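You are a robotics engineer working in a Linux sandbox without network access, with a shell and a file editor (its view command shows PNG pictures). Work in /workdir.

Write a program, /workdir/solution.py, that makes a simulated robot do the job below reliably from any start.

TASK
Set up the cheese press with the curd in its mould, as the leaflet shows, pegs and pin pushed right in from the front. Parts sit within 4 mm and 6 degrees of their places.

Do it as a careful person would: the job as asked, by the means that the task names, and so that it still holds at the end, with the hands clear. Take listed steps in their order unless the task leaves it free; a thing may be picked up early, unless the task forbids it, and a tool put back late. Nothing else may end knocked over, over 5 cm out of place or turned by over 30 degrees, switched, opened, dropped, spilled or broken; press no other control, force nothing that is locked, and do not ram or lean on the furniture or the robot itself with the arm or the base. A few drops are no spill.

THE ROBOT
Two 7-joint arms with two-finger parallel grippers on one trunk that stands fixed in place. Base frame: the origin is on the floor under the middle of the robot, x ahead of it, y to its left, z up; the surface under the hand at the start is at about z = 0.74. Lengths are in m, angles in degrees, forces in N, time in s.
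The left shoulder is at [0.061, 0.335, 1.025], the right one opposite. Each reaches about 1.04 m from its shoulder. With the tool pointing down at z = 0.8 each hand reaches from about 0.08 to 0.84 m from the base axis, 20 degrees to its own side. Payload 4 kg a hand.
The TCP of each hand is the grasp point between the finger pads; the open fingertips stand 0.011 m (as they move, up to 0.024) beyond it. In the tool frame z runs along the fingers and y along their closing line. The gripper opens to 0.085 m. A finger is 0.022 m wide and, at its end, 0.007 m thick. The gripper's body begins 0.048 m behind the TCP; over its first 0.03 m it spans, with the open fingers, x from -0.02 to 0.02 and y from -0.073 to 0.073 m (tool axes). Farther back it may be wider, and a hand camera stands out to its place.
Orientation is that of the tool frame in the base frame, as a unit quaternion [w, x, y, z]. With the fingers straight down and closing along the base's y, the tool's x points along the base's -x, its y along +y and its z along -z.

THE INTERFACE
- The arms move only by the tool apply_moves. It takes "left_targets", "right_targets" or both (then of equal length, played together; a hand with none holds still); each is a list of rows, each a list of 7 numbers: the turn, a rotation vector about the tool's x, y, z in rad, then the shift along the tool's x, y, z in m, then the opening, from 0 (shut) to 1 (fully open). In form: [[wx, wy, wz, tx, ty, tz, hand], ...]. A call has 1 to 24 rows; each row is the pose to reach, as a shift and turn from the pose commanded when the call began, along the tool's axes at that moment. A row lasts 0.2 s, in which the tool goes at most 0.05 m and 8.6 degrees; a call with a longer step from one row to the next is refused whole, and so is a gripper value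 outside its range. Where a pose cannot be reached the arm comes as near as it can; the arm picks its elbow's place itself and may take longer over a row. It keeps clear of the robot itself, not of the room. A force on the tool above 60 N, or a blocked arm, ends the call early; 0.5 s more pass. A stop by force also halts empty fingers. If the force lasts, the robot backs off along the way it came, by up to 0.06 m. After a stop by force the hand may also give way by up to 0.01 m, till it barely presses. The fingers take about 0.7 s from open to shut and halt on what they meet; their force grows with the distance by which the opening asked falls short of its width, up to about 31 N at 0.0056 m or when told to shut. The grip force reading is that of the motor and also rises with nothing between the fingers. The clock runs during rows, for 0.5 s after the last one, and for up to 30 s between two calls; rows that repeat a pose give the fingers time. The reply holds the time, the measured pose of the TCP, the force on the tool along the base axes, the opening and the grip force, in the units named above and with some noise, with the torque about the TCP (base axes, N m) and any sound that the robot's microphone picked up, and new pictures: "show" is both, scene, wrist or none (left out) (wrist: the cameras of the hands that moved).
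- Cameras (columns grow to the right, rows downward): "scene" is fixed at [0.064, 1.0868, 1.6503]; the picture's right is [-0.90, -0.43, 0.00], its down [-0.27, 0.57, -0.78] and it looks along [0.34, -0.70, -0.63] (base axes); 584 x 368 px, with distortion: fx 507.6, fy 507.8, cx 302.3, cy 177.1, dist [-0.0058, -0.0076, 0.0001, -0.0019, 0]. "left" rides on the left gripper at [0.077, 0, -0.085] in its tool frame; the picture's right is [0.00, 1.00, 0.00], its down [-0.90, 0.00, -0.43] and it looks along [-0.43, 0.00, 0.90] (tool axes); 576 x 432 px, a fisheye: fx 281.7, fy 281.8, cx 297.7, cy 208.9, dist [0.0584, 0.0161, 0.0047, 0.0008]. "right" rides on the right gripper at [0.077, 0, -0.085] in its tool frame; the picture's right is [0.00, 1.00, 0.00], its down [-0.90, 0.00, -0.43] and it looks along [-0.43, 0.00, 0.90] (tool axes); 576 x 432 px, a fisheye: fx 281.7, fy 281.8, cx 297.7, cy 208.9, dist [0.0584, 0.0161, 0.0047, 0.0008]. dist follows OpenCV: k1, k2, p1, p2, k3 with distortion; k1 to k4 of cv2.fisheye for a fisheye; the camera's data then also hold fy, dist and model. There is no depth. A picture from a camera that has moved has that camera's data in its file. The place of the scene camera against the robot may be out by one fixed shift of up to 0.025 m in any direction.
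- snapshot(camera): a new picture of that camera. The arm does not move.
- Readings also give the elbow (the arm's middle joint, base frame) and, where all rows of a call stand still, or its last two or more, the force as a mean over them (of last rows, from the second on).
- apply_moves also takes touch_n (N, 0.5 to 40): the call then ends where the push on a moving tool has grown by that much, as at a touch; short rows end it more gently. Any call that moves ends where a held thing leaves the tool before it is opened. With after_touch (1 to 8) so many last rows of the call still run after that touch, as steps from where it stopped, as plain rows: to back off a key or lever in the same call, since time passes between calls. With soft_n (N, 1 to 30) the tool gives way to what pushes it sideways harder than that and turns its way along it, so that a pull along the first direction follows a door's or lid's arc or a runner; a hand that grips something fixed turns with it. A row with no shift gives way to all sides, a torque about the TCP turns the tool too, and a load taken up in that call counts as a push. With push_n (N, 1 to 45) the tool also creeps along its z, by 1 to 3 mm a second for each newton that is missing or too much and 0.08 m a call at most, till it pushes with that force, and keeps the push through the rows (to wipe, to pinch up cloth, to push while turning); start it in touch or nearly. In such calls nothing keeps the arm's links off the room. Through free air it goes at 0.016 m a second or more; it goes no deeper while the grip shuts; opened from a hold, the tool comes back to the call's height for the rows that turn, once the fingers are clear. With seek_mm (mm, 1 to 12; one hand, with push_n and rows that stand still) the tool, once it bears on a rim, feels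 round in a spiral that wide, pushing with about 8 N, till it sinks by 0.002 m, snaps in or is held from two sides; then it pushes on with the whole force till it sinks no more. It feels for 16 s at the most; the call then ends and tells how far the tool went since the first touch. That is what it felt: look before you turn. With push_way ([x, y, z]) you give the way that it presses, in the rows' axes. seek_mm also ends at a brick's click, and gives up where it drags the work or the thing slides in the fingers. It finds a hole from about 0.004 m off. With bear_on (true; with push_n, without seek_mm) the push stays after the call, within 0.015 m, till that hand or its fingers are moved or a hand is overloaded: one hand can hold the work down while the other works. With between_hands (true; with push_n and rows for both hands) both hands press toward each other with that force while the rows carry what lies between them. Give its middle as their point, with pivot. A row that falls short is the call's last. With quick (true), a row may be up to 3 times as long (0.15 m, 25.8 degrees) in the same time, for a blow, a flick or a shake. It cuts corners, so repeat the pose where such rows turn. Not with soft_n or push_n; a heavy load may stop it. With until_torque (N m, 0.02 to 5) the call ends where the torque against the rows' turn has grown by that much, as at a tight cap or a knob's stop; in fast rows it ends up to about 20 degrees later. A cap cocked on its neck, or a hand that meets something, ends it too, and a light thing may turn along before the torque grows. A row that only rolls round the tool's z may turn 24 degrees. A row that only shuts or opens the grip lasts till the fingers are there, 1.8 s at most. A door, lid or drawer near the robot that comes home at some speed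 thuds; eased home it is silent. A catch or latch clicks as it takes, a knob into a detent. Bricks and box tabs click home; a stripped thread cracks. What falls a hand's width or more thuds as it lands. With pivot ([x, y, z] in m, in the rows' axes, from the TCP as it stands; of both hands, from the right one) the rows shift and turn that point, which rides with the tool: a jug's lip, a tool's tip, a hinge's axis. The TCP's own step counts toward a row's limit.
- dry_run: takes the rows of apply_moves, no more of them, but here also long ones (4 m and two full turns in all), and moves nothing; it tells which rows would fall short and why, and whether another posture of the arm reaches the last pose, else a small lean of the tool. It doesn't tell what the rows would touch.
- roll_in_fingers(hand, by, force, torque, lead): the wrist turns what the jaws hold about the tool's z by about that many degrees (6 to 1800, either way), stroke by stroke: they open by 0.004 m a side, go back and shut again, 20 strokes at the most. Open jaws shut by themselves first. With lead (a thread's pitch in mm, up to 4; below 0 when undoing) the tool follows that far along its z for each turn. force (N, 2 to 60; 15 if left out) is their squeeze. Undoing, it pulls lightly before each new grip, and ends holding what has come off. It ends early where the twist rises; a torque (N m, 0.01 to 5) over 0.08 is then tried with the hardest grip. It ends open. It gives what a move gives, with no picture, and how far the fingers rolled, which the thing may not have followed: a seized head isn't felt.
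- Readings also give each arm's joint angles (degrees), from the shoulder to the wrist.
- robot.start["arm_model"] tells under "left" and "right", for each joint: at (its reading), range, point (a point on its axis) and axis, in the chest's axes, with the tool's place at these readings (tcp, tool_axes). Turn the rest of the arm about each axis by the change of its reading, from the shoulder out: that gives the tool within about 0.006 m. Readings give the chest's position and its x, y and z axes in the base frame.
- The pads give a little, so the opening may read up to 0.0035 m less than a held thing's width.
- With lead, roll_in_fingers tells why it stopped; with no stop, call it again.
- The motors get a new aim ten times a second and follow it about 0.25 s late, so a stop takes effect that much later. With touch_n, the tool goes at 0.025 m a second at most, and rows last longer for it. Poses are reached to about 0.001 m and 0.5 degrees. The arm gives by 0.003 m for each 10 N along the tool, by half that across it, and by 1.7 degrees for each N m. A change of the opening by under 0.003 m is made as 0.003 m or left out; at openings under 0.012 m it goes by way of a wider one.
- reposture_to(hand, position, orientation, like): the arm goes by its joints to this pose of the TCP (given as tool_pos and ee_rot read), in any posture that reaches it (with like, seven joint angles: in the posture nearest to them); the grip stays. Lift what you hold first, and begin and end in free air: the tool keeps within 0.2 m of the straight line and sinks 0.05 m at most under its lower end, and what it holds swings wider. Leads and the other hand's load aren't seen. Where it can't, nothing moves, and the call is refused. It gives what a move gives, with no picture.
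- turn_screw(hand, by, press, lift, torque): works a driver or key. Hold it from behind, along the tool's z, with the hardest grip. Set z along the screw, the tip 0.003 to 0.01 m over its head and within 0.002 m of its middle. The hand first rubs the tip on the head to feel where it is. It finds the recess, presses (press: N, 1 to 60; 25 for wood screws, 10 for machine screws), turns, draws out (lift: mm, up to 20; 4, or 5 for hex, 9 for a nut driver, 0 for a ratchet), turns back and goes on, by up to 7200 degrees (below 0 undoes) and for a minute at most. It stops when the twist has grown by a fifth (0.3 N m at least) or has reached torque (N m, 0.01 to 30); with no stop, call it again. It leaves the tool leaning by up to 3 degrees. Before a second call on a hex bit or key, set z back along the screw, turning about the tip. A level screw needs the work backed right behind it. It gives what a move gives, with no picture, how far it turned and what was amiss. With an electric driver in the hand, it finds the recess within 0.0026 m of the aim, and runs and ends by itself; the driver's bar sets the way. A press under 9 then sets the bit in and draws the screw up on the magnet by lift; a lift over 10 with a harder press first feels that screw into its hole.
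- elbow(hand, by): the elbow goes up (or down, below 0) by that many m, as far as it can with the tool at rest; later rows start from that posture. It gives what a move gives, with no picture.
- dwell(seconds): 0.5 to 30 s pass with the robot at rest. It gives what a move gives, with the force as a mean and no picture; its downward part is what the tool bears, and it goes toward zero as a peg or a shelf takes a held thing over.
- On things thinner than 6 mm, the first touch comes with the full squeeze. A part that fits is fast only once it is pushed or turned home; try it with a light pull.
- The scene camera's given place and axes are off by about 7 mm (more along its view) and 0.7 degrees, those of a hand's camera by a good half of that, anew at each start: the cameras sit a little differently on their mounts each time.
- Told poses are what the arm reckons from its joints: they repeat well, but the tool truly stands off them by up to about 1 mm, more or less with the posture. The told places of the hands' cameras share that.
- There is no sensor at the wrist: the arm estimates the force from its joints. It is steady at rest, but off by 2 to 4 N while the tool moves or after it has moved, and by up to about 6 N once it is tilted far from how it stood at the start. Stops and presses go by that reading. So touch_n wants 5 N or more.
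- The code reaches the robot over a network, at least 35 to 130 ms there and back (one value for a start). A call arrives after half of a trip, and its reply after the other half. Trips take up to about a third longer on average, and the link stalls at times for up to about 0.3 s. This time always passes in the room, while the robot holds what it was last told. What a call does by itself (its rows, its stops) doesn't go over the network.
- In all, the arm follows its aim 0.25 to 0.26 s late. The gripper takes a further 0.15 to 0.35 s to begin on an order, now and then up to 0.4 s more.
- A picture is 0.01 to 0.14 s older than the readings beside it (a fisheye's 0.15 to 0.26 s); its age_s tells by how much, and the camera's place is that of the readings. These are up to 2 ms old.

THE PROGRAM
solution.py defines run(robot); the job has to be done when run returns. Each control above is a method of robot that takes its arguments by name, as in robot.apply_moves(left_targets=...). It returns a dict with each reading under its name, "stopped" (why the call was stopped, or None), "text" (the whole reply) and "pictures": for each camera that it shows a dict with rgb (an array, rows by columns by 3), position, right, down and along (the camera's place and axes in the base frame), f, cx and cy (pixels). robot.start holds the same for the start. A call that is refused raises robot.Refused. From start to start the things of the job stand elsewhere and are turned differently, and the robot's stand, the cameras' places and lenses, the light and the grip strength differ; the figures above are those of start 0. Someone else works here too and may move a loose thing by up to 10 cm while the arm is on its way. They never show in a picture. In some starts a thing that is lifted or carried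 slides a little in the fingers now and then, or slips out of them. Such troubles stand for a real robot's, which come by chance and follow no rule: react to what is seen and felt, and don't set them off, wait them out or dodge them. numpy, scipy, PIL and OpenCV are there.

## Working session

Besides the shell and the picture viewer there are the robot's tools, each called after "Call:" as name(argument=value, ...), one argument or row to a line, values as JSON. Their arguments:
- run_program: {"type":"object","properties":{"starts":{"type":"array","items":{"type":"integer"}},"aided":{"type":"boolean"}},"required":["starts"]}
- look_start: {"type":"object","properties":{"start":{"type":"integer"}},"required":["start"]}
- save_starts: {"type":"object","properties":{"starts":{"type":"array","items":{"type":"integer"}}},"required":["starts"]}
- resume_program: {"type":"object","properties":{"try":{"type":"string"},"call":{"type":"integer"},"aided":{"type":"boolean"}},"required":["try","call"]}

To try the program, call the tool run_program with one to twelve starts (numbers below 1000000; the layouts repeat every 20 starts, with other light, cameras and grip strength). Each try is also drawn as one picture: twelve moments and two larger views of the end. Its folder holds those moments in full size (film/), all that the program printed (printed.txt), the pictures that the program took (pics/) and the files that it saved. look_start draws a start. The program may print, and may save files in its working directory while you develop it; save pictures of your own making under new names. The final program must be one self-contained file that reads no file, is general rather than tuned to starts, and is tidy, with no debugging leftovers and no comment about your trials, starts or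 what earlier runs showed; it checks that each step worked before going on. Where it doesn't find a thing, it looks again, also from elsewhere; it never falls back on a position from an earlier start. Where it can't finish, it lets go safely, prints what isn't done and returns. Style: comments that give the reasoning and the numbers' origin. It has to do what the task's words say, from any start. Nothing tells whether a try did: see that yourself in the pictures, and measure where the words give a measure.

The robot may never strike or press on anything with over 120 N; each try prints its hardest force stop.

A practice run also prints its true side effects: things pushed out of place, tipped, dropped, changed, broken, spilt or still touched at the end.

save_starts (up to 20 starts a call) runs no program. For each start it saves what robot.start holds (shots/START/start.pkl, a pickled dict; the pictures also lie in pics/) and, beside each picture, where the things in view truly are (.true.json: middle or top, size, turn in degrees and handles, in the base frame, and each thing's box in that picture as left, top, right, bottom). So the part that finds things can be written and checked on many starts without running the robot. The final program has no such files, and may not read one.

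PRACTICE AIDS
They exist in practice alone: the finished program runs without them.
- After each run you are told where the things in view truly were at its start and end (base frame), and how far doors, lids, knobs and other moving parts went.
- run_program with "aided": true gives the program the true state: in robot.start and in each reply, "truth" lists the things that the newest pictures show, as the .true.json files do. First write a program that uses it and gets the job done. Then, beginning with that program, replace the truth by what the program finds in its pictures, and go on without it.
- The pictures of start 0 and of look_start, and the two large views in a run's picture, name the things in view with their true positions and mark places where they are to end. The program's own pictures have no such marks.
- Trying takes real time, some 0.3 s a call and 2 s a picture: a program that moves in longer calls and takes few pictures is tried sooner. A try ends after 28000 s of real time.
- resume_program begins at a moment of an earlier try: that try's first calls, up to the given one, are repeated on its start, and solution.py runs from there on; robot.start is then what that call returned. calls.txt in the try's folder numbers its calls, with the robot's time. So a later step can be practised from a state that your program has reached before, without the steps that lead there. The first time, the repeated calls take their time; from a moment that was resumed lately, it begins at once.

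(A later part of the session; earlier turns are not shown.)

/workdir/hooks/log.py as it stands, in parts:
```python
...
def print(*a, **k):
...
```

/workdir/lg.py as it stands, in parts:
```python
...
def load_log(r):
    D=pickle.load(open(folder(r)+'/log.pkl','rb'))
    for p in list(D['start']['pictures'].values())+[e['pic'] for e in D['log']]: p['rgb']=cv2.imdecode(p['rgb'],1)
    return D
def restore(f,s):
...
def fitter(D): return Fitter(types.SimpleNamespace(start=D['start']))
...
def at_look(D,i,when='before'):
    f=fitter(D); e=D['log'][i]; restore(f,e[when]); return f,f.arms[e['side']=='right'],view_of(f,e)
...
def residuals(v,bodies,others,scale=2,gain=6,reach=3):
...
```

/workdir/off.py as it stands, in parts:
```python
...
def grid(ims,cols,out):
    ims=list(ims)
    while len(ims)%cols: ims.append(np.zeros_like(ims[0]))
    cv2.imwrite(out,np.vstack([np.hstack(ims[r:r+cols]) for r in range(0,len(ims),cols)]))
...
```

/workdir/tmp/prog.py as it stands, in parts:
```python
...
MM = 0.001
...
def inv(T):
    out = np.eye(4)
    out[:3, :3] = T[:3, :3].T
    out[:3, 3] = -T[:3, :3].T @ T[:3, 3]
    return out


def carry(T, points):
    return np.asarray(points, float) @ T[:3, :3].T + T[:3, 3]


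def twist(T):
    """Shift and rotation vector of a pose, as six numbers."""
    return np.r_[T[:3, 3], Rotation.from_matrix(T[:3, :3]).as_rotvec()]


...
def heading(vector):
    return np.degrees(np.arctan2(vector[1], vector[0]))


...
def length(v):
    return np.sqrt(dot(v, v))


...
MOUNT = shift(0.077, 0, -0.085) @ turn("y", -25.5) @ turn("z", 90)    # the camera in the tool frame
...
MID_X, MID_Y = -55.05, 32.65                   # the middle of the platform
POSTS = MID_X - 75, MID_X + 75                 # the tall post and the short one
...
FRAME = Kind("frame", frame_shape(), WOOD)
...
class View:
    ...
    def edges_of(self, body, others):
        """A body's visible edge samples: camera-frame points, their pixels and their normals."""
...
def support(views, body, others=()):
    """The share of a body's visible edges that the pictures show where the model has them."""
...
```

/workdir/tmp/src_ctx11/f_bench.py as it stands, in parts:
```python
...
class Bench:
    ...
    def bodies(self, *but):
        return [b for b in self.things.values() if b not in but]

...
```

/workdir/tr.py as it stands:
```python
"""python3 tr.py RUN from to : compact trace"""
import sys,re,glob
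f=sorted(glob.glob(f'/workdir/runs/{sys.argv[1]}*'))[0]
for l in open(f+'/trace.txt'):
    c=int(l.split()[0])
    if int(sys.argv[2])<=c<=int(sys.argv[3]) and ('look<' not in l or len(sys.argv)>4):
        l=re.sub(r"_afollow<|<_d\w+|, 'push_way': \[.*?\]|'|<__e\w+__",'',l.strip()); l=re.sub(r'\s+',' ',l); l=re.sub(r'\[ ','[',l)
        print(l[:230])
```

View /workdir/tmp/a.png

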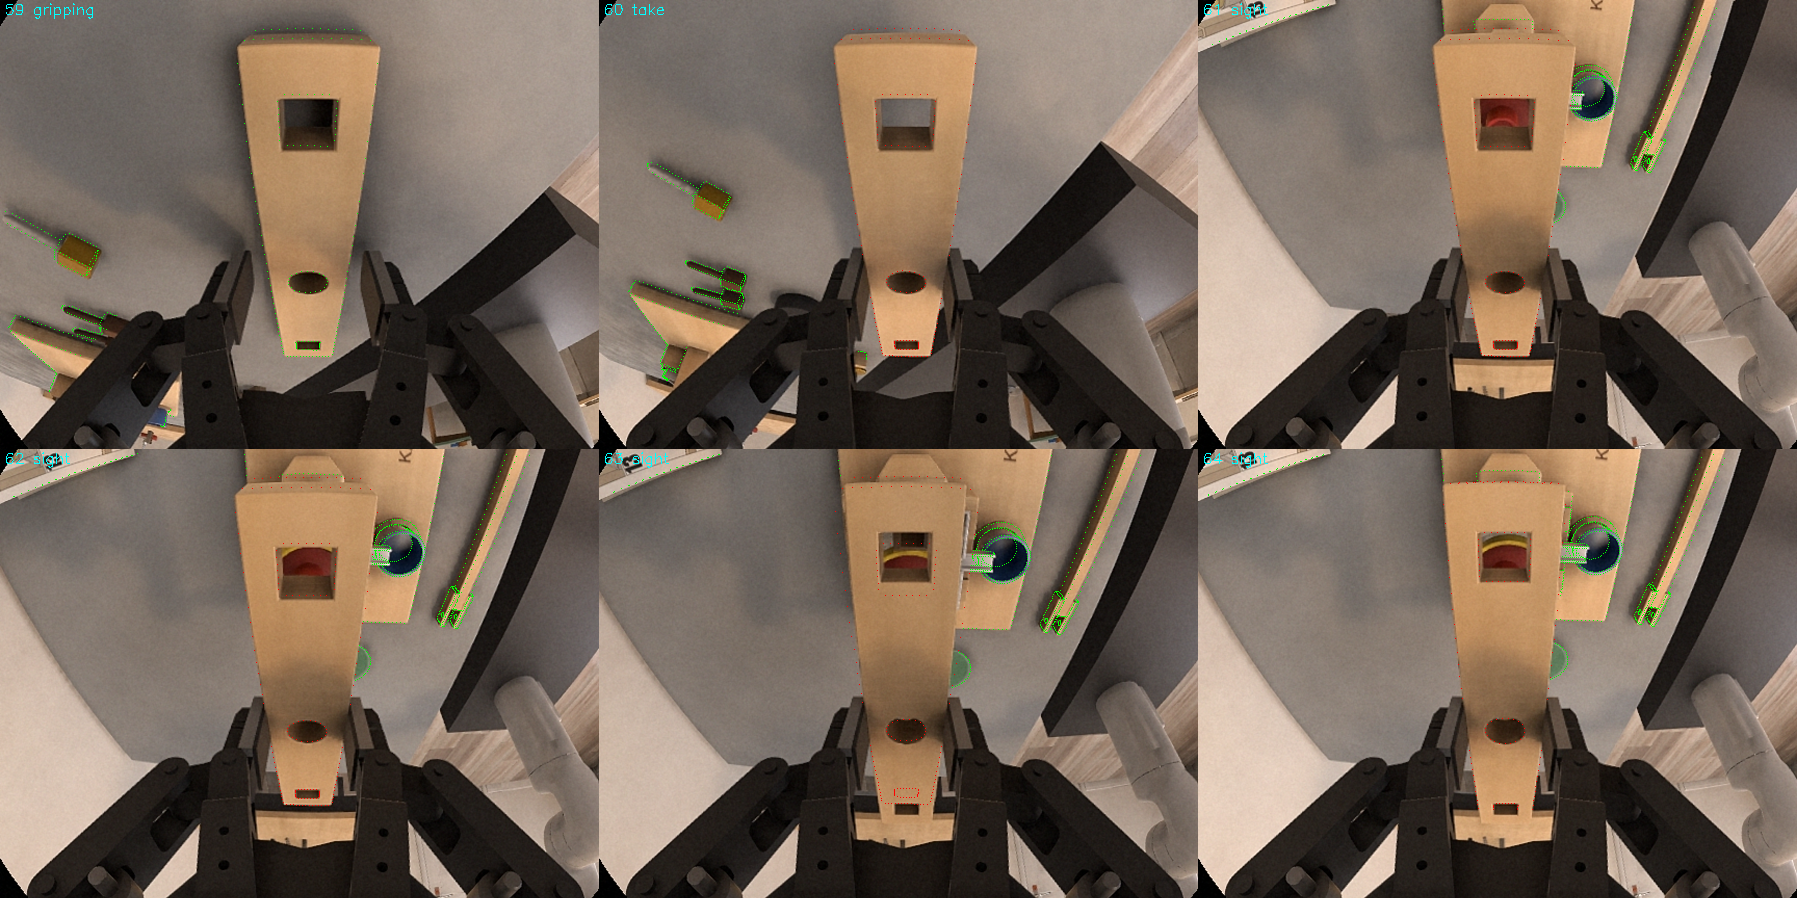

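```bash
cd /workdir; export OMP_NUM_THREADS=1 OPENBLAS_NUM_THREADS=1 PYTHONPATH=$PYTHONPATH:/workdir:/workdir/tmp; python3 tr.py 063_start175 274 290 | cut -c1-200
cat > tmp/t49.py <<'E'
from lg import *
np.set_printoptions(precision=1,suppress=True,linewidth=200)
D=load_log(sys.argv[1])
for i in range(int(sys.argv[2]),int(sys.argv[3])):
    e=D['log'][i]; f=fitter(D); restore(f,e['after']); F=f.things[FRAME].T; a=f.arms[e['side']=='right']
    s=''
    if a.held: s='tall hole '+str(min([carry(a.held.world,np.array([x,0,0]))*1e3 for x in (-.075,.075)],key=lambda p:length(p[:2]-carry(F,np.array([POSTS[0],MID_Y,0])*MM)[:2]*1e3)))+' hold '+str(twist(inv(a.grasp.T@a.held.T))*[1e3,1e3,1e3,57.3,57.3,57.3])
    print(i,e['side'][0],e['who'].split('<')[0],'tall post',carry(F,np.array([POSTS[0],MID_Y,236])*MM)*1e3,'yaw %.2f'%heading(F[:3,0]),'tilt',F[2,:2]*57.3,s)
E
python3 tmp/t49.py 063_start175 50 92
```

```text
276 t=515 r travel<bring<put 22 [-482.4 127.3 -212.9] pos [474.4 62.5 1022.9] F [0.0, -0.7, -1.3] w 33.9 g 26.8
277 t=516 r travel<bring<put 2 [-0. 0. 0.] pos [474.7 62.4 1023.5] F [-0.1, -0.7, -1.0] w 33.9 g 26.4
279 t=518 r move<line_up<slide_in 1 [0. 1.5 15.1] pos [473.4 62.8 1007.8] F [-0.1, -0.2, 0.8] w 33.9 g 26.1
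281 t=520 r move<line_up<slide_in 1 [-0.2 0.7 -0.2] pos [472.8 62.6 1009.5] F [-0.1, -0.5, 0.4] w 33.9 g 25.9
282 t=525 r move<slide_in 22 [0.1 -0.1 43.5] {touch_n: 7.0} pos [472.3 62.5 964.7] F [-1.8, -0.7, 1.0] w 33.9 g 26.8
283 t=530 r move<slide_in 21 [0.1 -0.1 41.5] {touch_n: 7.0} pos [472.3 63. 925. ] F [-0.9, -1.0, 3.2] w 33.9 g 26.3
285 t=533 r set_fingers<put<advance 2 [0. 0. 0.] pos [472.9 62.9 923.6] F [-0.3, 0.1, 1.3] w 43.7 g 0.0
286 t=537 r move<withdraw<put 16 [-1. 0.1 -95.6] pos [472.8 63. 1019.9] F [0.1, -1.0, 0.4] w 43.7 g 0.0
289 t=544 r travel<park<look_at 20 [580.8 123.6 -101.9] pos [359.6 -520.2 1117.7] F [0.5, 1.3, 0.1] w 43.7 g 0.0
50 l confirm tall post [469.3 137.5 976. ] yaw -89.08 tilt [ 0. -0.] 
51 r hover tall post [469.3 137.5 976. ] yaw -89.08 tilt [ 0. -0.] 
52 r gripping tall post [469.3 137.5 976. ] yaw -89.08 tilt [ 0. -0.] 
53 r take tall post [469.3 137.5 976. ] yaw -89.08 tilt [ 0. -0.] tall hole [ 451.2 -214.5  783.8] hold [ 0.5  0.1  0.4 -0.1 -0.5  0. ]
54 r sight tall post [469.8 137.6 975.9] yaw -89.02 tilt [-0.  0.] tall hole [537.2 101.5 880.2] hold [ 0.5  0.1  0.4 -0.1 -0.6  0. ]
55 r sight tall post [469.9 137.7 976.1] yaw -88.97 tilt [-0.  0.] tall hole [537.6 102.6 867.5] hold [ 0.5  0.1  0.4 -0.1 -0.6  0. ]
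56 r sight tall post [469.8 137.9 975.9] yaw -88.92 tilt [-0.  0.] tall hole [537.9 102.7 838.6] hold [ 0.3  0.   0.5 -0.1 -0.5  0. ]
57 r confirm tall post [469.9 137.9 976. ] yaw -88.90 tilt [-0.  0.] 
58 r hover tall post [469.9 137.9 976. ] yaw -88.90 tilt [-0.  0.] 
59 r gripping tall post [469.9 137.9 976. ] yaw -88.90 tilt [-0.  0.] 
60 r take tall post [469.9 137.9 976. ] yaw -88.90 tilt [-0.  0.] tall hole [ 267.6 -324.1  792.8] hold [ 0.4 -0.  -0.1 -0.1 -0.3 -0. ]
61 r sight tall post [472.1 137.5 975.8] yaw -88.93 tilt [-0.  0.] tall hole [ 468.9  138.8 1003.8] hold [ 0.4  0.  -0.2 -0.1 -0.4  0. ]
62 r sight tall post [472.2 137.3 975.9] yaw -88.94 tilt [-0.  0.] tall hole [472.1 136.8 990.9] hold [ 0.5  0.  -0.2 -0.1 -0.4  0. ]
63 r sight tall post [472.1 137.4 975.9] yaw -88.95 tilt [0. 0.] tall hole [472.3 136.9 970.6] hold [ 0.7  0.   0.   0.  -0.8  0.1]
64 r sight tall post [472.3 137.3 975.8] yaw -88.96 tilt [-0.  0.] tall hole [ 472.6  138.7 1001.7] hold [-0.8 -0.  -0.2  0.1  7.8 -0.1]
65 r sight tall post [471.9 137.4 975.8] yaw -88.96 tilt [0. 0.] tall hole [471.4 137.9 991.7] hold [-0.9  0.  -0.1  0.   7.8 -0.2]
66 r sight tall post [471.5 137.6 975.8] yaw -88.95 tilt [0. 0.] tall hole [471.7 138.1 970.3] hold [-1.   0.  -0.3 -0.   8.2  0.2]
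67 r sight tall post [471.6 137.4 975.9] yaw -88.95 tilt [0. 0.] tall hole [471.8 137.9 990.7] hold [-1.   0.  -0.3  0.   8.1 -0.2]
68 r sight tall post [471.6 137.7 976. ] yaw -88.95 tilt [0. 0.] tall hole [471.5 136.8 966.6] hold [-1.  -0.  -0.3  0.1  8.   0.2]
69 r sight tall post [471.8 137.5 975.9] yaw -88.95 tilt [0. 0.] tall hole [471.3 137.1 991.4] hold [-1.   0.  -0.3  0.1  8.1 -0.3]
70 r sight tall post [471.8 137.5 975.9] yaw -88.94 tilt [0. 0.] tall hole [472.  137.8 970. ] hold [-0.9  0.  -0.4  0.1  8.  -0.2]
71 r sight tall post [472.1 137.7 975.8] yaw -88.95 tilt [0. 0.] tall hole [473.  137.1 991.4] hold [-1.   0.  -0.4  0.   8.  -0.1]
72 r sight tall post [471.7 137.6 975.9] yaw -88.95 tilt [-0.  0.] tall hole [471.2 137.1 964.6] hold [-1.   0.  -0.3 -0.1  8.1 -0.1]
73 r set_down tall post [471.7 137.6 975.9] yaw -88.95 tilt [-0.  0.] tall hole [ 471.   138.2 1002.5] hold [-1.   0.  -0.4 -0.   8.  -0.1]
74 r sight tall post [471.7 137.6 975.9] yaw -88.95 tilt [-0.  0.] tall hole [ 599.7 -346.6  787.1] hold [-0.8  0.  -0.4  0.   8.  -0.1]
75 r sight tall post [471.7 137.6 975.9] yaw -88.95 tilt [-0.  0.] tall hole [ 599.8 -344.9  747.9] hold [-0.7  0.  -0.4 -0.   8.4 -0.2]
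76 r confirm tall post [471.7 137.6 975.9] yaw -88.95 tilt [-0.  0.] 
77 r hover tall post [471.7 137.6 975.9] yaw -88.95 tilt [-0.  0.] 
78 r gripping tall post [471.7 137.6 975.9] yaw -88.95 tilt [-0.  0.] 
79 r take tall post [471.7 137.6 975.9] yaw -88.95 tilt [-0.  0.] tall hole [ 600.4 -345.3  792.1] hold [ 0.2 -0.  -0.2  0.1  0.2 -0.1]
80 r sight tall post [471.7 137.2 975.8] yaw -88.95 tilt [0. 0.] tall hole [ 473.8  137.3 1006.6] hold [ 0.2 -0.  -0.4  0.  -0.  -0. ]
81 r sight tall post [471.3 137.6 975.8] yaw -88.94 tilt [0. 0.] tall hole [472.1 137.2 990.4] hold [ 0.2 -0.  -0.4  0.1 -0.1 -0. ]
82 r sight tall post [471.2 137.5 975.7] yaw -88.94 tilt [0. 0.] tall hole [471.1 137.9 908.4] hold [ 0.3  0.  -0.5 -0.1 -0.1  0.1]
83 r confirm tall post [471.2 137.8 975.7] yaw -88.86 tilt [0. 0.] 
84 l look_at tall post [471.2 137.8 975.7] yaw -88.86 tilt [0. 0.] 
85 l look_at tall post [470.6 137.6 975.6] yaw -88.81 tilt [0. 0.] 
86 l hover tall post [470.6 137.6 975.6] yaw -88.81 tilt [0. 0.] 
87 l gripping tall post [470.6 137.6 975.6] yaw -88.81 tilt [0. 0.] 
88 l take tall post [470.6 137.6 975.6] yaw -88.81 tilt [0. 0.] tall hole [ 487.3 -255.7  791.1] hold [-0.6  0.  -0.5  0.  -0.1 -0. ]
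89 l sight tall post [469.6 136.9 976.6] yaw -88.85 tilt [0. 0.] tall hole [481.1 137.1 918.5] hold [-0.6  0.  -0.5  0.  -0.2  0.2]
90 l sight tall post [469.4 137.  976.5] yaw -88.88 tilt [0. 0.] tall hole [493.1 139.  921.1] hold [-0.6 -0.  -0.5  0.  -0.1 -0.2]
91 l push_in tall post [469.6 137.1 976.5] yaw -88.92 tilt [ 0. -0.] tall hole [515.6 138.  918.9] hold [-0.6  0.  -0.3  0.  -0.1  0. ]
```

```bash
cd /workdir; cat src/c_sight.py src/d_find.py
```

```text
# ---------------------------------------------------------------- seeing

class Body:
    """A thing with a pose: in the base frame, or on a parent (the frame, or a hand)."""

    def __init__(self, shape=None, T=np.eye(4), parent=None, kind=None):
        self.shape, self.T, self.parent, self.kind = shape, T, parent, kind

    @property
    def world(self):
        return self.parent.world @ self.T if self.parent else self.T

    def chain(self):
        return [self] + (self.parent.chain() if self.parent else [])


COARSE = 4                                     # px


class View:
    """One picture of a hand's fisheye camera."""

    def __init__(self, picture, arm):
        self.rgb = np.asarray(picture["rgb"])
        self.focal, self.centre = np.float32([[picture["f"], picture["fy"]], [picture["cx"], picture["cy"]]])
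        self.dist = np.float32(picture["dist"])
        self.hand, self.mount = arm.hand, arm.mount
        self.fingers = [Body(shape, parent=arm.hand) for shape in hand_shapes(round(arm.width), 1.0)]
        # The camera's axes are told with one more digit than the tool's quaternion.
        axes = Rotation.from_matrix(np.c_[picture["right"], picture["down"], picture["along"]]).as_matrix()
        self.tool = arm.hand.T.copy()
        self.tool[:3, :3] = axes @ MOUNT[:3, :3].T
        # Colour counts for more than brightness: shading moves an edge, a change of hue doesn't.
        image = self.rgb.astype(np.float32)
        grey = image.mean(axis=2, keepdims=True)
        self.image = cv2.GaussianBlur(grey + 1.5 * (image - grey), (0, 0), 0.6)

    @cached_property
    def gradients(self):
        soft = cv2.GaussianBlur(self.image, (0, 0), 1.2)
        return cv2.Sobel(soft, -1, 1, 0) / 8, cv2.Sobel(soft, -1, 0, 1) / 8

    def pose_of(self, body):
        """A body's pose in the camera frame; None stands for the base frame."""
        if body is None:
            return inv(self.tool @ self.mount.T)
        if body is self.hand:
            return inv(self.mount.T)
        return self.pose_of(body.parent) @ body.T

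    def bend(self, angle):
        """OpenCV's fisheye law: the radius in the picture for an angle off the axis."""
        (k1, k2, k3, k4), square = self.dist, angle * angle
        return angle * (1 + square * (k1 + square * (k2 + square * (k3 + square * k4))))

    def project(self, points):
        x, y, z = np.moveaxis(points, -1, 0)
        r = np.sqrt(x * x + y * y) + 1e-9
        scale = self.bend(np.arctan2(r, z)) / r
        return np.stack([x * scale * self.focal[0] + self.centre[0], y * scale * self.focal[1] + self.centre[1]], -1)

    @cached_property
    def rays(self):
        """The directions through a coarse grid of pixels, COARSE apart."""
        v, u = np.mgrid[:self.rgb.shape[0]:COARSE, :self.rgb.shape[1]:COARSE] + (COARSE - 1) / 2
        bent = (np.c_[u.ravel(), v.ravel()] - self.centre) / self.focal
        angles = np.linspace(0, 1.5, 100)
        angle = np.interp(length(bent), self.bend(angles), angles)
        return np.c_[unit(bent) * np.sin(angle)[:, None], np.cos(angle)]

    def open_rays(self, others):
        """Which of the rays meet neither the fingers nor any of `others`."""
        free = self.inside(self.project(self.rays), 0)
        for body in [*self.fingers, *others]:
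            T = self.pose_of(body)
            free[free] = np.isinf(body.shape.hit(inv(T)[:3, 3], self.rays[free] @ T[:3, :3]))
        return free

    @cached_property
    def tints(self):
        """Each pixel's lightness, redness and yellowness, as logarithms against the table's grey
        (that takes out the light, the exposure and the colour cast), and the contrast round it."""
        logs = np.log(cv2.GaussianBlur(self.rgb, (0, 0), 0.8).astype(np.float32) + 8)
        camera = inv(self.pose_of(None))
        rays = self.rays @ camera[:3, :3].T
        spots = camera[:3, 3] + rays * (TABLE_Z - camera[2, 3]) / np.minimum(rays[:, 2:], -1e-6)
        on_table = self.open_rays([]) & (abs(spots[:, 0] - 0.6) < 0.33) & (abs(spots[:, 1]) < 0.6)
        axes = np.float32([[1 / 3, 1, 0], [1 / 3, -1, 1], [1 / 3, 0, -1]])
        tints = logs @ axes
        samples = tints[::COARSE, ::COARSE].reshape(-1, 3)[on_table | (on_table.sum() < 50)]
        samples = samples[::len(samples) // 400 + 1]
        # The table is the commonest colour that is nearly neutral.
        crowd = (length((samples[:, None] - samples) / (0.15, 0.04, 0.04)) < 1).sum(axis=1)
        tints -= samples[(crowd * np.exp(-(samples[:, 1:] ** 2).sum(axis=1) / 0.2 ** 2)).argmax()]
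        relief = abs(tints[..., 0] - cv2.GaussianBlur(tints[..., 0], (0, 0), 3))
        return [*cv2.split(tints), cv2.GaussianBlur(relief, (0, 0), 1.5)]

    def likeness(self, colour, where=slice(None)):
        """From 0 to 1 for each pixel: whether its tints lie in the colour's ranges."""
        margins = [np.minimum(tint[where] - low, high - tint[where]) / softness
                   for tint, (low, high), softness in zip(self.tints, colour, (0.15, 0.04, 0.06, 0.04))]
        return np.clip(np.min(margins, axis=0) + 0.5, 0, 1)

    def inside(self, pixels, border=4):
        size = np.array(self.rgb.shape[1::-1])
        in_circle = length((pixels - self.centre) / self.focal) < 1.18
        return in_circle & within(pixels, (border, border), size - 1 - border)

    def unhidden(self, points, others, fingers=True):
        """Which of the points (camera frame) show in the picture."""
        shown = self.inside(self.project(points)) & (points[:, 2] > 0.02)
        for body in [*others, *self.fingers * fingers]:
            back = inv(self.pose_of(body))
            shown[shown] = ~body.shape.hides(back[:3, 3], carry(back, points[shown]))
        return shown

    def shown(self, body, others):
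        """The share of a body that lies in the picture and isn't hidden by anything else."""
        skin = body.shape.skin[::len(body.shape.skin) // 60 + 1]
        return self.unhidden(carry(self.pose_of(body), skin), [b for b in others if b is not body]).mean()

    def edges_of(self, body, others):
        """A body's visible edge samples: camera-frame points, their pixels and their normals."""
        T = self.pose_of(body)
        points, tangents = body.shape.outline(inv(T)[:3, 3])
        points, tangents = carry(T, points), tangents @ T[:3, :3].T
        keep = length(np.cross(unit(points), tangents)) > 0.3    # not seen end-on
        keep[keep] = self.unhidden(points[keep], [body] + [b for b in others if b is not body],
                                   fingers=body.shape is not PADS)
        points, tangents = points[keep], tangents[keep]
        pixels = self.project(points)
        along = unit(self.project(points + 1e-4 * tangents) - pixels)
        return points, pixels, np.c_[-along[:, 1], along[:, 0]]

    def search(self, pixels, normals, reach):
        """The offset (px) along each normal to the likeliest edge, and that edge's contrast."""
        steps = np.arange(-reach - 1, reach + 1.01, 0.5)
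        along = np.c_[-normals[:, 1], normals[:, 0]]
        profile = 0
        for side in (-1.2, 0, 1.2):
            where = (pixels[:, None] + steps[:, None] * normals[:, None] + side * along[:, None]).astype(np.float32)
            profile = profile + cv2.remap(self.image, where, None, cv2.INTER_CUBIC, borderMode=cv2.BORDER_REPLICATE)
        slope = length(profile[:, 2:] - profile[:, :-2]) / (3 * np.sqrt(3))
        middle, steps = slope[:, 1:-1], steps[2:-2]
        peaks = (middle > slope[:, :-2]) & (middle >= slope[:, 2:])
        score = peaks * np.sqrt(middle) * np.exp(-0.5 * (steps / (0.6 * reach)) ** 2)
        i, j = np.arange(len(pixels)), score.argmax(axis=1)
        a, b, c = slope[i, j], slope[i, j + 1], slope[i, j + 2]
        found = score[i, j] > 0
        offset = steps[j] + 0.25 * (a - c) / np.minimum(a - 2 * b + c, -1e-6)
        return np.where(found, offset, reach), b * found


def spread(x, y, z, about_x=0.0, about_y=0.0, about_z=0.0):
    """How far a pose may be off along (mm) and about (degrees) its own axes."""
    return np.diag(np.r_[np.array([x, y, z]) * MM, np.radians([about_x, about_y, about_z])])


def spread_in(axes, body_pose, doubt):
    """A spread that is given in other axes (the tool's, the table's), for use on a body."""
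    R = body_pose[:3, :3].T @ axes[:3, :3]
    return np.kron(np.eye(2), R) @ doubt


def lock_on(views, body, span, others=()):
    """Tries thousands of poses within `span` of the present one and keeps the one with most edge
    under its outline. This gets `fit` past the parallel edges on which it could settle."""
    outlines = [(view, *view.edges_of(body, others)) for view in views]
    chance, best = np.random.default_rng(0), np.zeros((1, 6))
    for share, count in ((1, 4000), (0.2, 1200), (0.05, 400)):
        moves = np.resize(best, (count, 6)) + share * chance.uniform(-1, 1, (count, 6)) @ span.T
        moves = np.vstack([best, moves])
        turns = Rotation.from_rotvec(moves[:, 3:]).as_matrix()
        scores = np.zeros(len(moves))
        for view, points, _, normals in outlines:
            if len(points):
                T, few = view.pose_of(body), slice(None, None, len(points) // 120 + 1)
                moved = (np.float32(T[:3, :3] @ turns) @ np.float32(carry(inv(T), points[few]).T)
                         + np.float32(carry(T, moves[:, :3]))[..., None])
                pixels = view.project(moved.transpose(0, 2, 1))
                across = sum(cv2.remap(g, pixels, None, cv2.INTER_LINEAR) * n[:, None]
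                             for g, n in zip(view.gradients, np.float32(normals[few].T)))
                scores += np.sqrt(np.minimum(length(across), 30)).mean(axis=1) * len(points)
        best = moves[np.argsort(-scores, kind="stable")[:count // 130]]
    body.T = body.T @ untwist(best[0])


def fit(sightings, loose, others=(), reaches=(5, 4, 3, 2, 2), priors=None):
    """Moves the `loose` bodies ({body: spread}) until the models' edges lie on the pictures' edges.

    `sightings` are (view, body) pairs; `others` may hide them. Gauss-Newton steps with a
    shrinking search range (px); a body's starting pose, or its entry in `priors`, is its prior."""
    bodies = list(loose)
    priors = {b: (priors or {}).get(b, b.T) for b in bodies}
    state = {b: np.linalg.lstsq(loose[b], twist(inv(priors[b]) @ b.T), rcond=1e-6)[0] for b in bodies}
    for reach in reaches:
        H, g = np.eye(6 * len(bodies)), -np.concatenate([state[b] for b in bodies])
        for view, body in sightings:
            points, pixels, normals = view.edges_of(body, others)
            if len(points) < 3:
                continue
            offset, contrast = view.search(pixels, normals, reach)
            pull = np.stack([((view.project(points + 1e-5 * e) - pixels) * normals).sum(axis=1) / 1e-5
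                             for e in np.eye(3)], axis=1)
            J = np.zeros((len(points), len(g)))
            for k, b in enumerate(bodies):
                if b is view.mount:
                    J[:, 6 * k:6 * k + 6] = -np.c_[pull, np.cross(points, pull)] @ loose[b]
                elif b in body.chain():
                    T = view.pose_of(b)
                    local = pull @ T[:3, :3]
                    J[:, 6 * k:6 * k + 6] = np.c_[local, np.cross(carry(inv(T), points), local)] @ loose[b]
            # Neighbouring samples share their errors, so each counts as if the picture were 1.3 px
            # in doubt and the model 0.5 mm.
            doubt = 1.3 ** 2 + (0.5 * MM * length(pull)) ** 2
            weight = np.clip(contrast / 7, 0, 1) ** 2 / (1 + (offset / (0.35 * reach)) ** 2) ** 2 / doubt
            H += J.T @ (J * weight[:, None])
            g += J.T @ (weight * offset)
        step = np.linalg.solve(H, g).reshape(-1, 6)
        for b, change in zip(bodies, step):
            state[b] = state[b] + change
            b.T = priors[b] @ untwist(loose[b] @ state[b])


def support(views, body, others=()):
    """The share of a body's visible edges that the pictures show where the model has them."""
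    hits = []
    for view in views:
        _, pixels, normals = view.edges_of(body, others)
        if len(pixels):
            offset, contrast = view.search(pixels, normals, 2)
            hits.append(np.clip(contrast / 6, 0, 1) ** 2 * np.exp(-0.5 * (offset / 0.7) ** 2))
    return np.concatenate(hits).sum() / (sum(map(len, hits)) + 10) if hits else 0.0


def refit(views, body, near, far, others):
    """Fits a body that should lie within the spread `near` of its pose, and returns its support.
    If a pose up to `far` off matches clearly better, the body has moved and gets that one."""
    sightings, start = [(view, body) for view in views], body.T
    fit(sightings, {body: near}, others, (6, 4, 3, 2, 2))
    stayed, score = body.T, support(views, body, others)
    if far is not None and score < 0.7:
        body.T = start
        lock_on(views, body, far, others)
        fit(sightings, {body: near + far / 5}, others)
        if support(views, body, others) < score + 0.1:
            body.T = stayed
    return support(views, body, others)


# ---------------------------------------------------------------- finding things on the table

TABLE_AREA = np.array([(0.14, -0.78), (1.0, 0.78)])    # corners (x, y) of the area that is searched
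SURE = 0.4             # edge support: a true match has 0.5 to 0.9, a chance one stays under 0.35


def around(point, reach):
    """The area within `reach` of a point."""
    return np.array([point[:2] - reach, point[:2] + reach])


def guesses(views, kind, rest, others, area, count):
    """Likely poses of a part that lies on the table in a given way.

    The pictures' likeness to its colour is mapped onto level planes, and the part's slices
    at these heights are matched against the maps at every turn."""
    skin = carry(rest, kind.shape.skin)
    middle = np.r_[(skin[:, :2].min(axis=0) + skin[:, :2].max(axis=0)) / 2, 0]
    skin = skin - middle
    cell = np.clip(np.ptp(skin[:, :2], axis=0).min() / 8, 2 * MM, 5 * MM)
    xs, ys = np.meshgrid(*[np.arange(low, high, cell) for low, high in area.T], indexing="ij")
    masks = [cv2.resize(view.open_rays(others).astype(np.float32).reshape(-1, view.rgb.shape[1] // COARSE),
                        view.rgb.shape[1::-1]) for view in views]
    images = [np.dstack([view.likeness(kind.colour) * mask, mask]) for view, mask in zip(views, masks)]
    levels = (skin[:, 2] + MM) // (36 * MM)
    slices = [skin[levels == level] for level in np.unique(levels)]
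    maps = []
    for points in slices:
        plane = np.dstack([xs, ys, np.full(xs.shape, TABLE_Z + points[:, 2].mean())])
        total = sum(cv2.remap(image, view.project(np.float32(carry(view.pose_of(None), plane))), None,
                              cv2.INTER_LINEAR) for view, image in zip(views, images))
        maps.append(total[..., 0] / (total[..., 1] + 0.2))

    half = int(length(skin[:, :2]).max() / cell) + 6
    bins = (np.arange(-half, half + 2) - 0.5) * cell
    peaks = []
    for yaw in [0] if kind.stands(rest) else range(*kind.yaws, 5 if half > 25 else 10):
        score = 0
        for k, (points, likeness) in enumerate(zip(slices, maps)):
            kernel = np.histogram2d(*carry(turn("z", yaw), points)[:, :2].T, bins)[0].astype(np.float32) / len(skin)
            if k == 0:                                 # round its foot, the colour has to end
                solid = cv2.dilate((kernel > 0).astype(np.float32), np.ones((3, 3)))
                ring = cv2.dilate(solid, np.ones((7, 7))) - solid
                kernel -= 0.7 * kernel.sum() * ring / ring.sum()
            score = score + cv2.filter2D(likeness, -1, kernel, borderType=cv2.BORDER_CONSTANT)
        tops = np.flatnonzero((score == cv2.dilate(score, np.ones((7, 7)))) & (score > 0.04))
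        peaks += [(score.flat[i], xs.flat[i], ys.flat[i], yaw) for i in tops[np.argsort(-score.flat[tops])[:count]]]
    kept = []
    for score, x, y, yaw in sorted(peaks, reverse=True):
        if all(np.hypot(x - a, y - b) > 5 * cell or abs((yaw - c + 180) % 360 - 180) > 25 for _, a, b, c in kept):
            kept.append((score, x, y, yaw))
            if len(kept) == count:
                break
    return [shift(x, y, TABLE_Z) @ turn("z", yaw) @ shift(*-middle) @ rest
            for score, x, y, yaw in kept if score > 0.4 * kept[0][0]]


def paint(views, body, others, colour=None):
    """The share of a body's visible surface that has its own colour, or the one given."""
    skin, values = body.shape.skin[::len(body.shape.skin) // 200 + 1], [np.zeros(3)]
    for view in views:
        points = carry(view.pose_of(body), skin)
        u, v = view.project(points[view.unhidden(points, [body, *others])]).round().astype(int).T
        values.append(view.likeness(colour or body.kind.colour, (v, u)))
    return np.concatenate(values).mean()


def clashes(body, others):
    """Whether a good part of a body lies inside another one, as when one peg is found twice."""
    skin = carry(body.world, body.shape.skin)
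    return any((b.shape.distances(carry(inv(b.world), skin), 2 * MM) < MM).mean() > 0.4 for b in others)


def on_table(body, slide, turning, lift=0.0):
    """The spread of a thing that rests on the table (mm, degrees, mm)."""
    turning = 0 if body.kind.stands(body.world) else turning
    return spread_in(np.eye(4), body.world, spread(slide, slide, lift, 0, 0, turning))


def seeing(views, body, others):
    """The nearest few pictures that show a fair part of a body."""
    views = [v for v in views if v.shown(body, others) > 0.3]
    return sorted(views, key=lambda v: length(carry(v.pose_of(body), body.shape.middle)))[:5]


def find(views, kind, others, area=TABLE_AREA, rests=None, leaning=False):
    """The part as a body lying on the table, or None if nothing in the pictures matches it well.
    With `leaning` it may also be propped up on something; that takes a clearly better match."""
    best, best_score, size = None, 0, kind.shape.radius / MM
    sway, lift = min(25, 1200 / size), 3 if kind is CURD else 0.5      # the curd may lie on the saucer
    for rest in rests or kind.rests[:1]:
        for T, propped in itertools.product(guesses(views, kind, rest, others, area, 3 if kind.round else 6),
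                                            range(1 + leaning)):
            body = Body(kind.shape, moved(T, UP * 12 * MM * propped), None, kind)
            span, doubt = on_table(body, 7 + size / 12, sway), on_table(body, 3, 3, lift)
            if propped:
                span, doubt = spread(size / 4, 8, 15, sway, sway, 0 if kind.round else 8), spread(*[5] * 6)
            seen = seeing(views, body, others)
            lock_on(seen, body, span, others)
            fit([(v, body) for v in seen], {body: doubt}, others, (6, 5, 4) * propped + (4, 3, 2, 2))
            edges, colour = support(seen, body, others) - 0.12 * propped, paint(seen, body, others)
            if kind is LEVER and rests:                # only its spike tells which way up it lies
                colour = min(colour, paint(seen, Body(SPIKE, parent=body), [body, *others], BRASS))
            if edges > SURE and colour > 0.25 and edges * colour ** 0.3 > best_score and not clashes(body, others):
                best, best_score = body, edges * colour ** 0.3
    return best
```

```bash
cd /workdir; export OMP_NUM_THREADS=1 OPENBLAS_NUM_THREADS=1 PYTHONPATH=$PYTHONPATH:/workdir:/workdir/tmp
cat > tmp/t50.py <<'E'
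from lg import *
np.set_printoptions(precision=2,suppress=True,linewidth=200)
D=load_log(sys.argv[1]); ims=[]
for i in map(int,sys.argv[2:]):
  for when in ('before','after'):
    f,a,v=at_look(D,i,when); F=f.things[FRAME]; o=f.bodies(F)
    print(i,when,support([v],F,o),len(v.edges_of(F,o)[0]),twist(inv(MOUNT)@a.mount.T)*[1e3,1e3,1e3,57.3,57.3,57.3])
    ims.append(residuals(v,[F],f.bodies(),3,3,4)[:700,620:1420])
grid(ims,2,'/workdir/tmp/a.png')
E
python3 tmp/t50.py 063_start175 61 80; cat src/f_bench.py
```

```text
61 before 0.4111366580670165 103 [ 1.31  0.77 -4.16 -0.23 -0.11 -0.48]
61 after 0.6864323724491213 101 [ 1.31  0.77 -4.16 -0.23 -0.11 -0.48]
80 before 0.7556456254385806 196 [ 1.31  0.77 -4.16 -0.23 -0.11 -0.48]
80 after 0.7695985390848707 197 [ 1.31  0.77 -4.16 -0.23 -0.11 -0.48]


# ---------------------------------------------------------------- keeping clear

TIGHT, ROOMY = 6 * MM, 20 * MM                 # the least gap allowed, and the gap kept when passing
BUMP = 12.0                                    # N: twice what the force reading can be off in free air
ROBOT_X = 0.15                                 # the arms' columns and the mast end about here


class Room:
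    """What a moving hand could run into, as a cloud of points."""

    def __init__(self, clouds):
        self.points = np.vstack([np.zeros((0, 3)), *clouds])

    def with_hand(self, T, opening):
        return Room([self.points, *(carry(T, shape.skin) for shape in hand_shapes(round(opening)))])

    def gap(self, shape, T, table=True):
        corners = carry(T, shape.corners)
        low, high = corners.min(axis=0), corners.max(axis=0)
        near = self.points[within(self.points, low - ROOMY, high + ROOMY)]
        least = shape.distances(carry(inv(T), near), ROOMY).min(initial=ROOMY)
        return min(least, max(low[2] - TABLE_Z, 0)) if table else least

    @cached_property
    def spots(self):
        """Spots (x, y) in the middle of the table, the roomiest first and a hand's width apart."""
        grid = np.array(list(itertools.product(np.arange(0.36, 0.67, 0.03), np.arange(-0.42, 0.43, 0.03))))
        space, kept = cKDTree(self.points[:, :2]).query(grid)[0], []
        for k in np.argsort(-space):
            if space[k] > 0.04 and all(length(grid[k] - spot) > 0.085 for spot in kept):
                kept.append(grid[k])
        return kept

    def round_hand(self, T, opening, held=None):
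        """The gap round a hand. Fingertips and the held part are known exactly, so they count 5 mm more."""
        tips, rest = hand_shapes(round(opening))
        gaps = [self.gap(tips, T, table=False) + 5 * MM, self.gap(rest, T)]
        if held:
            gaps += [self.gap(held.shape, T @ held.T) + 5 * MM,
                     carry(T @ held.T, held.shape.corners)[:, 0].min() - ROBOT_X]
        return min(gaps)

    def round_fingers(self, T, *openings):
        """The least gap round an empty hand while its fingers go from one opening to another."""
        return min(self.round_hand(T, opening) for opening in np.linspace(*openings, 5))


def routes(arm, A, B):
    """Paths from A to B: up, across and down, turning either way round. The low and direct ones
    come first, then those that bulge out toward the middle of the arm's space, or anywhere."""
    def raised(T, height):
        T = moved(T, UP * max(height - T[2, 3], 0))
        inward = unit((arm.shoulder - T[:3, 3] + WRIST_TO_TCP * T[:3, 2]) * (1, 1, 0))
        return moved(T, 1.2 * inward * max(arm.posture(T)[0] - 0.725, 0))    # draw in where the arm is too short

    chance, middle = np.random.default_rng(0), np.array([0.45, 0.25 * arm.sign, 1.15])
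    heights = np.arange(min(A[2, 3], B[2, 3]), 1.2, 0.025)
    plans = [(h, h, middle, share) for share in (0, 0.6) for h in heights]
    plans += [(*chance.choice(heights, 2), middle + chance.uniform(-1, 1, 3) * (0.2, 0.3, 0.15), 1) for _ in range(150)]
    step = 0.03 if arm.held else 0.04
    for up, down, via, share in plans:
        A2, B2 = raised(A, up), raised(B, down)
        aside = share * (via - (A2 + B2)[:3, 3] / 2)
        for laps in (0, 1, -1):
            across = between(A2, B2, laps, step / (1 + share), least=int(length(aside) * 160))
            across = [moved(T, aside * np.sin(np.pi * (k + 1) / len(across))) for k, T in enumerate(across)]
            # The arm lags behind its aim; a repeated pose keeps it from cutting the corner.
            yield between(A, A2, 0, step) + [A2] + across + [B2] + between(B2, B, 0, step)


def viewpoint(target, distance, yaw, tilt):
    """The tool pose that shows `target` in the upper part of the picture, clear of the fingers."""
    T = turn("z", yaw) @ turn("y", tilt) @ DOWN
    sight = T @ MOUNT @ turn("x", 12)
    return moved(T, np.asarray(target) - sight[:3, 3] - distance * sight[:3, 2])


# ---------------------------------------------------------------- the workplace

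# Large and distinct things are sought first; what is found is masked out for the rest.
SEARCH_ORDER = [FRAME, LEAFLET, LEVER, BAR, LINER, CUP, FOLLOWER, CURD, SAUCER, MOULD, LARGE, PAN,
                PLUNGER, SMALL, PIN, *PEGS]
# Spots (x, y), with the hand's yaw and tilt, that cover the left half of the table; mirrored for the right.
STATIONS = (0.40, 0.44, 70, 10), (0.52, 0.08, 90, 22), (0.66, 0.2, 180, 25), (0.54, 0.3, 270, 2)
SECOND_STATIONS = (0.33, 0.15, 40, 5), (0.62, 0.48, 150, 20), (0.36, 0.35, 220, 10), (0.6, 0.0, 300, -5)
NEAR, FAR = (0.24, 0.32), (0.42, 0.36)         # distances for a look at one part, and at its surroundings


class Bench:
    """The two arms, and where everything is believed to be."""

    def __init__(self, robot):
        self.arms = [Arm(robot, side) for side in HANDS]
        self.things = {}
        self.last_seen = np.array([0.5, 0, TABLE_Z])    # where a missing part is sought first
        self.first_views = [View(robot.start["pictures"][arm.side], arm) for arm in self.arms]

    def other(self, arm):
        return self.arms[arm is self.arms[0]]

    def bodies(self, *but):
        return [b for b in self.things.values() if b not in but]

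    def room(self, *but):
        return Room([carry(b.world, b.shape.skin) for b in self.bodies(*but)])

    def room_for(self, arm, *but):
        """Everything in the way of an arm, the other hand included."""
        other = self.other(arm)
        return self.room(arm.held, *but).with_hand(other.hand.T, other.width)

    def travel(self, arm, goal):
        """Moves through free air by the first route that is in reach and clear of everything."""
        room, start = self.room_for(arm), arm.aim
        opening = max(arm.width, arm.opening)
        ends = (start, min(room.round_hand(start, opening, arm.held), TIGHT)), (goal, TIGHT)

        def clear(T):
            # Straight above either end a narrow gap will do; further out it has to be wide.
            needed = min(least + 0.3 * length((T - end)[:2, 3]) + 0.45 * MM * gap(T, end)[1] for end, least in ends)
            return room.round_hand(T, opening, arm.held) >= min(needed - 0.5 * MM, ROOMY)

        usable = (poses for poses in routes(arm, start, goal) if arm.can_follow(poses) and all(map(clear, poses)))
        for poses in itertools.islice(usable, 8 * int(clear(goal))):
            if len(poses) < 8 or arm.robot_agrees(poses):
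                stopped = arm.follow(poses)
                if not stopped and length(arm.force) > BUMP:
                    arm.lift_off()
                    stopped = "it has met something"
                if not stopped:
                    return
                if "left the tool" not in stopped:
                    arm.setbacks.append(goal)
                raise Trouble(f"the {arm.side} arm was stopped on its way: {stopped}")
        arm.setbacks.append(goal)
        raise NoWay(f"the {arm.side} arm has no clear way")

    def park(self, arm):
        if gap(arm.aim, arm.home)[0] > 0.01:
            self.travel(arm, arm.home)
        if arm.twisted and not arm.held:
            arm.unwind()

    def make_ready(self, arm, opening):
        """Clears the way for an arm, and sets its fingers where they have room to move."""
        self.park(self.other(arm))
        if arm.twisted or self.room_for(arm).round_fingers(arm.aim, arm.width, opening) < TIGHT:
            self.park(arm)
        arm.set_fingers(opening)

    def look_at(self, target, distances=NEAR):
        """Two pictures of a spot from different sides, taken by a free hand."""
        poses = np.array([viewpoint(target, distance, yaw, tilt) for distance in distances
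                          for tilt in (0, 20) for yaw in range(0, 360, 30)])
        free = [arm for arm in self.arms if not arm.held]
        arm, views = min(free, key=lambda arm: arm.strain(poses).clip(0, 1).sum()), []
        self.park(self.other(arm))
        room, strains = self.room_for(arm), arm.strain(poses)
        for k in np.argsort(strains.round(1), kind="stable"):
            if (len(views) < 2 and strains[k] < 1 and all(gap(poses[k], view.tool)[1] > 70 for view in views)
                    and room.round_fingers(poses[k], 0, OPEN) >= ROOMY):
                with suppress(NoWay):
                    self.travel(arm, poses[k])
                    views.append(arm.look())
        return views

    def look_round(self, stations):
        views = []
        for arm in self.arms[::-1]:
            self.park(self.other(arm))
            for x, y, yaw, tilt in stations:
                with suppress(NoWay):
                    self.travel(arm, viewpoint((x, y * arm.sign, TABLE_Z), 0.43, yaw * arm.sign, tilt))
                    views.append(arm.look())
        return views

    def calibrate(self, views):
        """Finds how the cameras really sit: by the open pads, which are fixed to the hand, and by
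        the frame, which has to stay in one place as the hands turn round it."""
        frame, sightings = self.things.get(FRAME), []
        for arm in self.arms:
            own, pads = [v for v in views if v.hand is arm.hand], Body(PADS, parent=arm.hand)
            if not frame:
                arm.mount.T = MOUNT
                lock_on(own, pads, spread_in(MOUNT, np.eye(4), spread(13, 13, 20)))
                arm.mount.T, pads.T = inv(pads.T) @ MOUNT, np.eye(4)
            sightings += [(v, b) for v in own for b in (pads, frame) if b]
        loose = {arm.mount: spread(4, 4, 6, 0.5, 0.5, 0.5) for arm in self.arms}
        priors = dict.fromkeys(loose, MOUNT)
        fit(sightings, {**loose, frame: on_table(frame, 10, 3, 0.3)} if frame else loose, priors=priors)

    def survey(self):
        """Finds everything on the table, looking again from elsewhere for what is missing."""
        for arm in self.arms:
            arm.unwind()
        views = self.first_views + self.look_round(STATIONS)
        self.calibrate(views)
        for stations in (SECOND_STATIONS, STATIONS, None):
            for kind in SEARCH_ORDER:
                body = kind not in self.things and find(views, kind, self.bodies())
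                if body:
                    self.things[kind] = body
                    if kind is FRAME:
                        self.calibrate(views)
            missing = [kind.name for kind in SEARCH_ORDER if kind not in self.things and kind is not SAUCER]
            if not missing or not stations:
                break
            print("Looking again for:", ", ".join(missing))
            views = views[-8:] + self.look_round(stations)
        if FRAME not in self.things:
            raise Trouble("the frame is nowhere to be seen")
```

View /workdir/tmp/a.png

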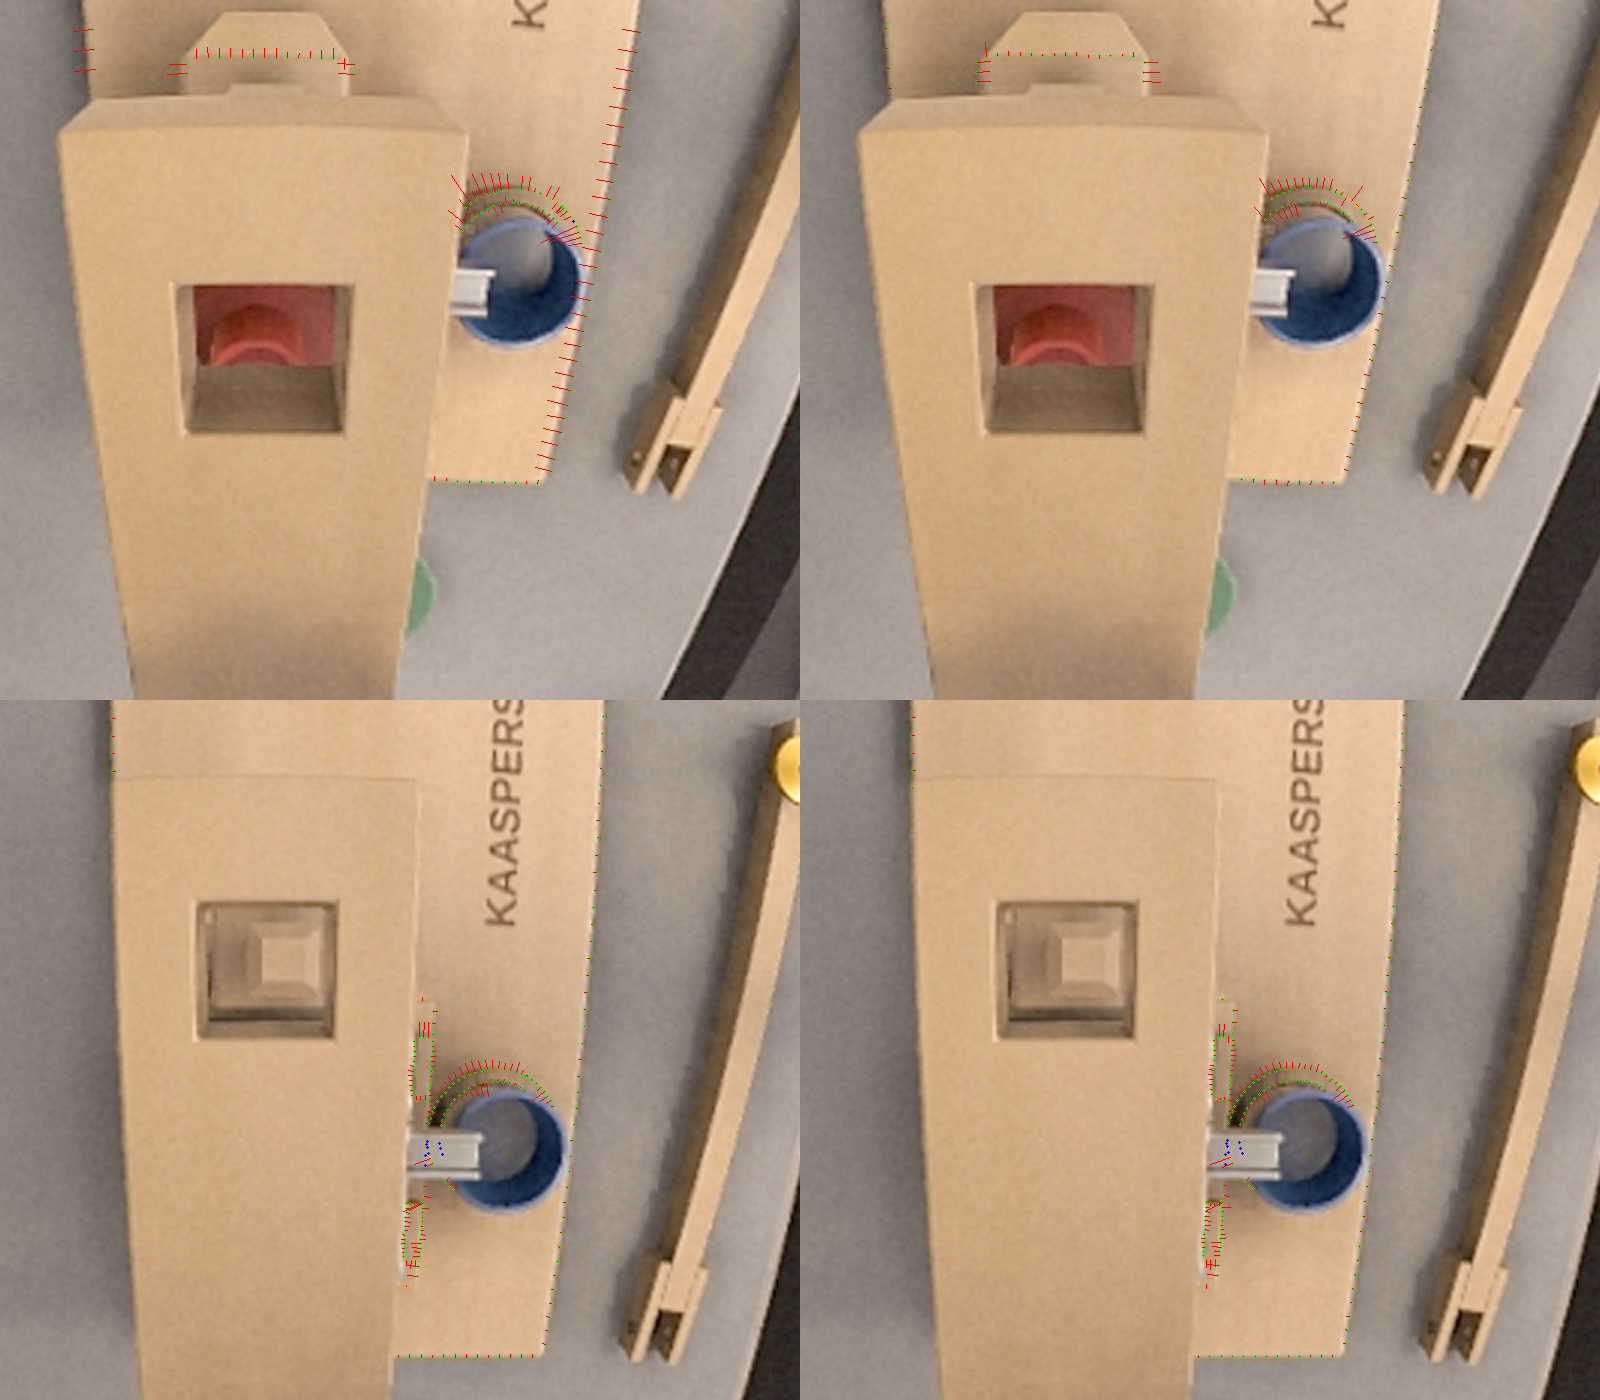

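```bash
cd /workdir; export OMP_NUM_THREADS=1 OPENBLAS_NUM_THREADS=1 PYTHONPATH=$PYTHONPATH:/workdir:/workdir/tmp
python3 lg.py 063_start175 62 63 65 66 68 70 72 73 -s 2 -c 195,0,415,400; ls runs/063_start175 runs/063_start175/pics | head -30; ls -d runs/*/log.pkl | wc -l
```

```text
runs/063_start175:
calls.txt
film
film.png
log.pkl
pics
printed.txt
solution.py
story.txt
trace.txt

runs/063_start175/pics:
000_left.json
000_left.png
000_right.json
000_right.png
000_scene.json
000_scene.png
009_right.json
009_right.png
013_right.json
013_right.png
017_right.json
017_right.png
021_right.json
021_right.png
027_left.json
027_left.png
031_left.json
031_left.png
85
```

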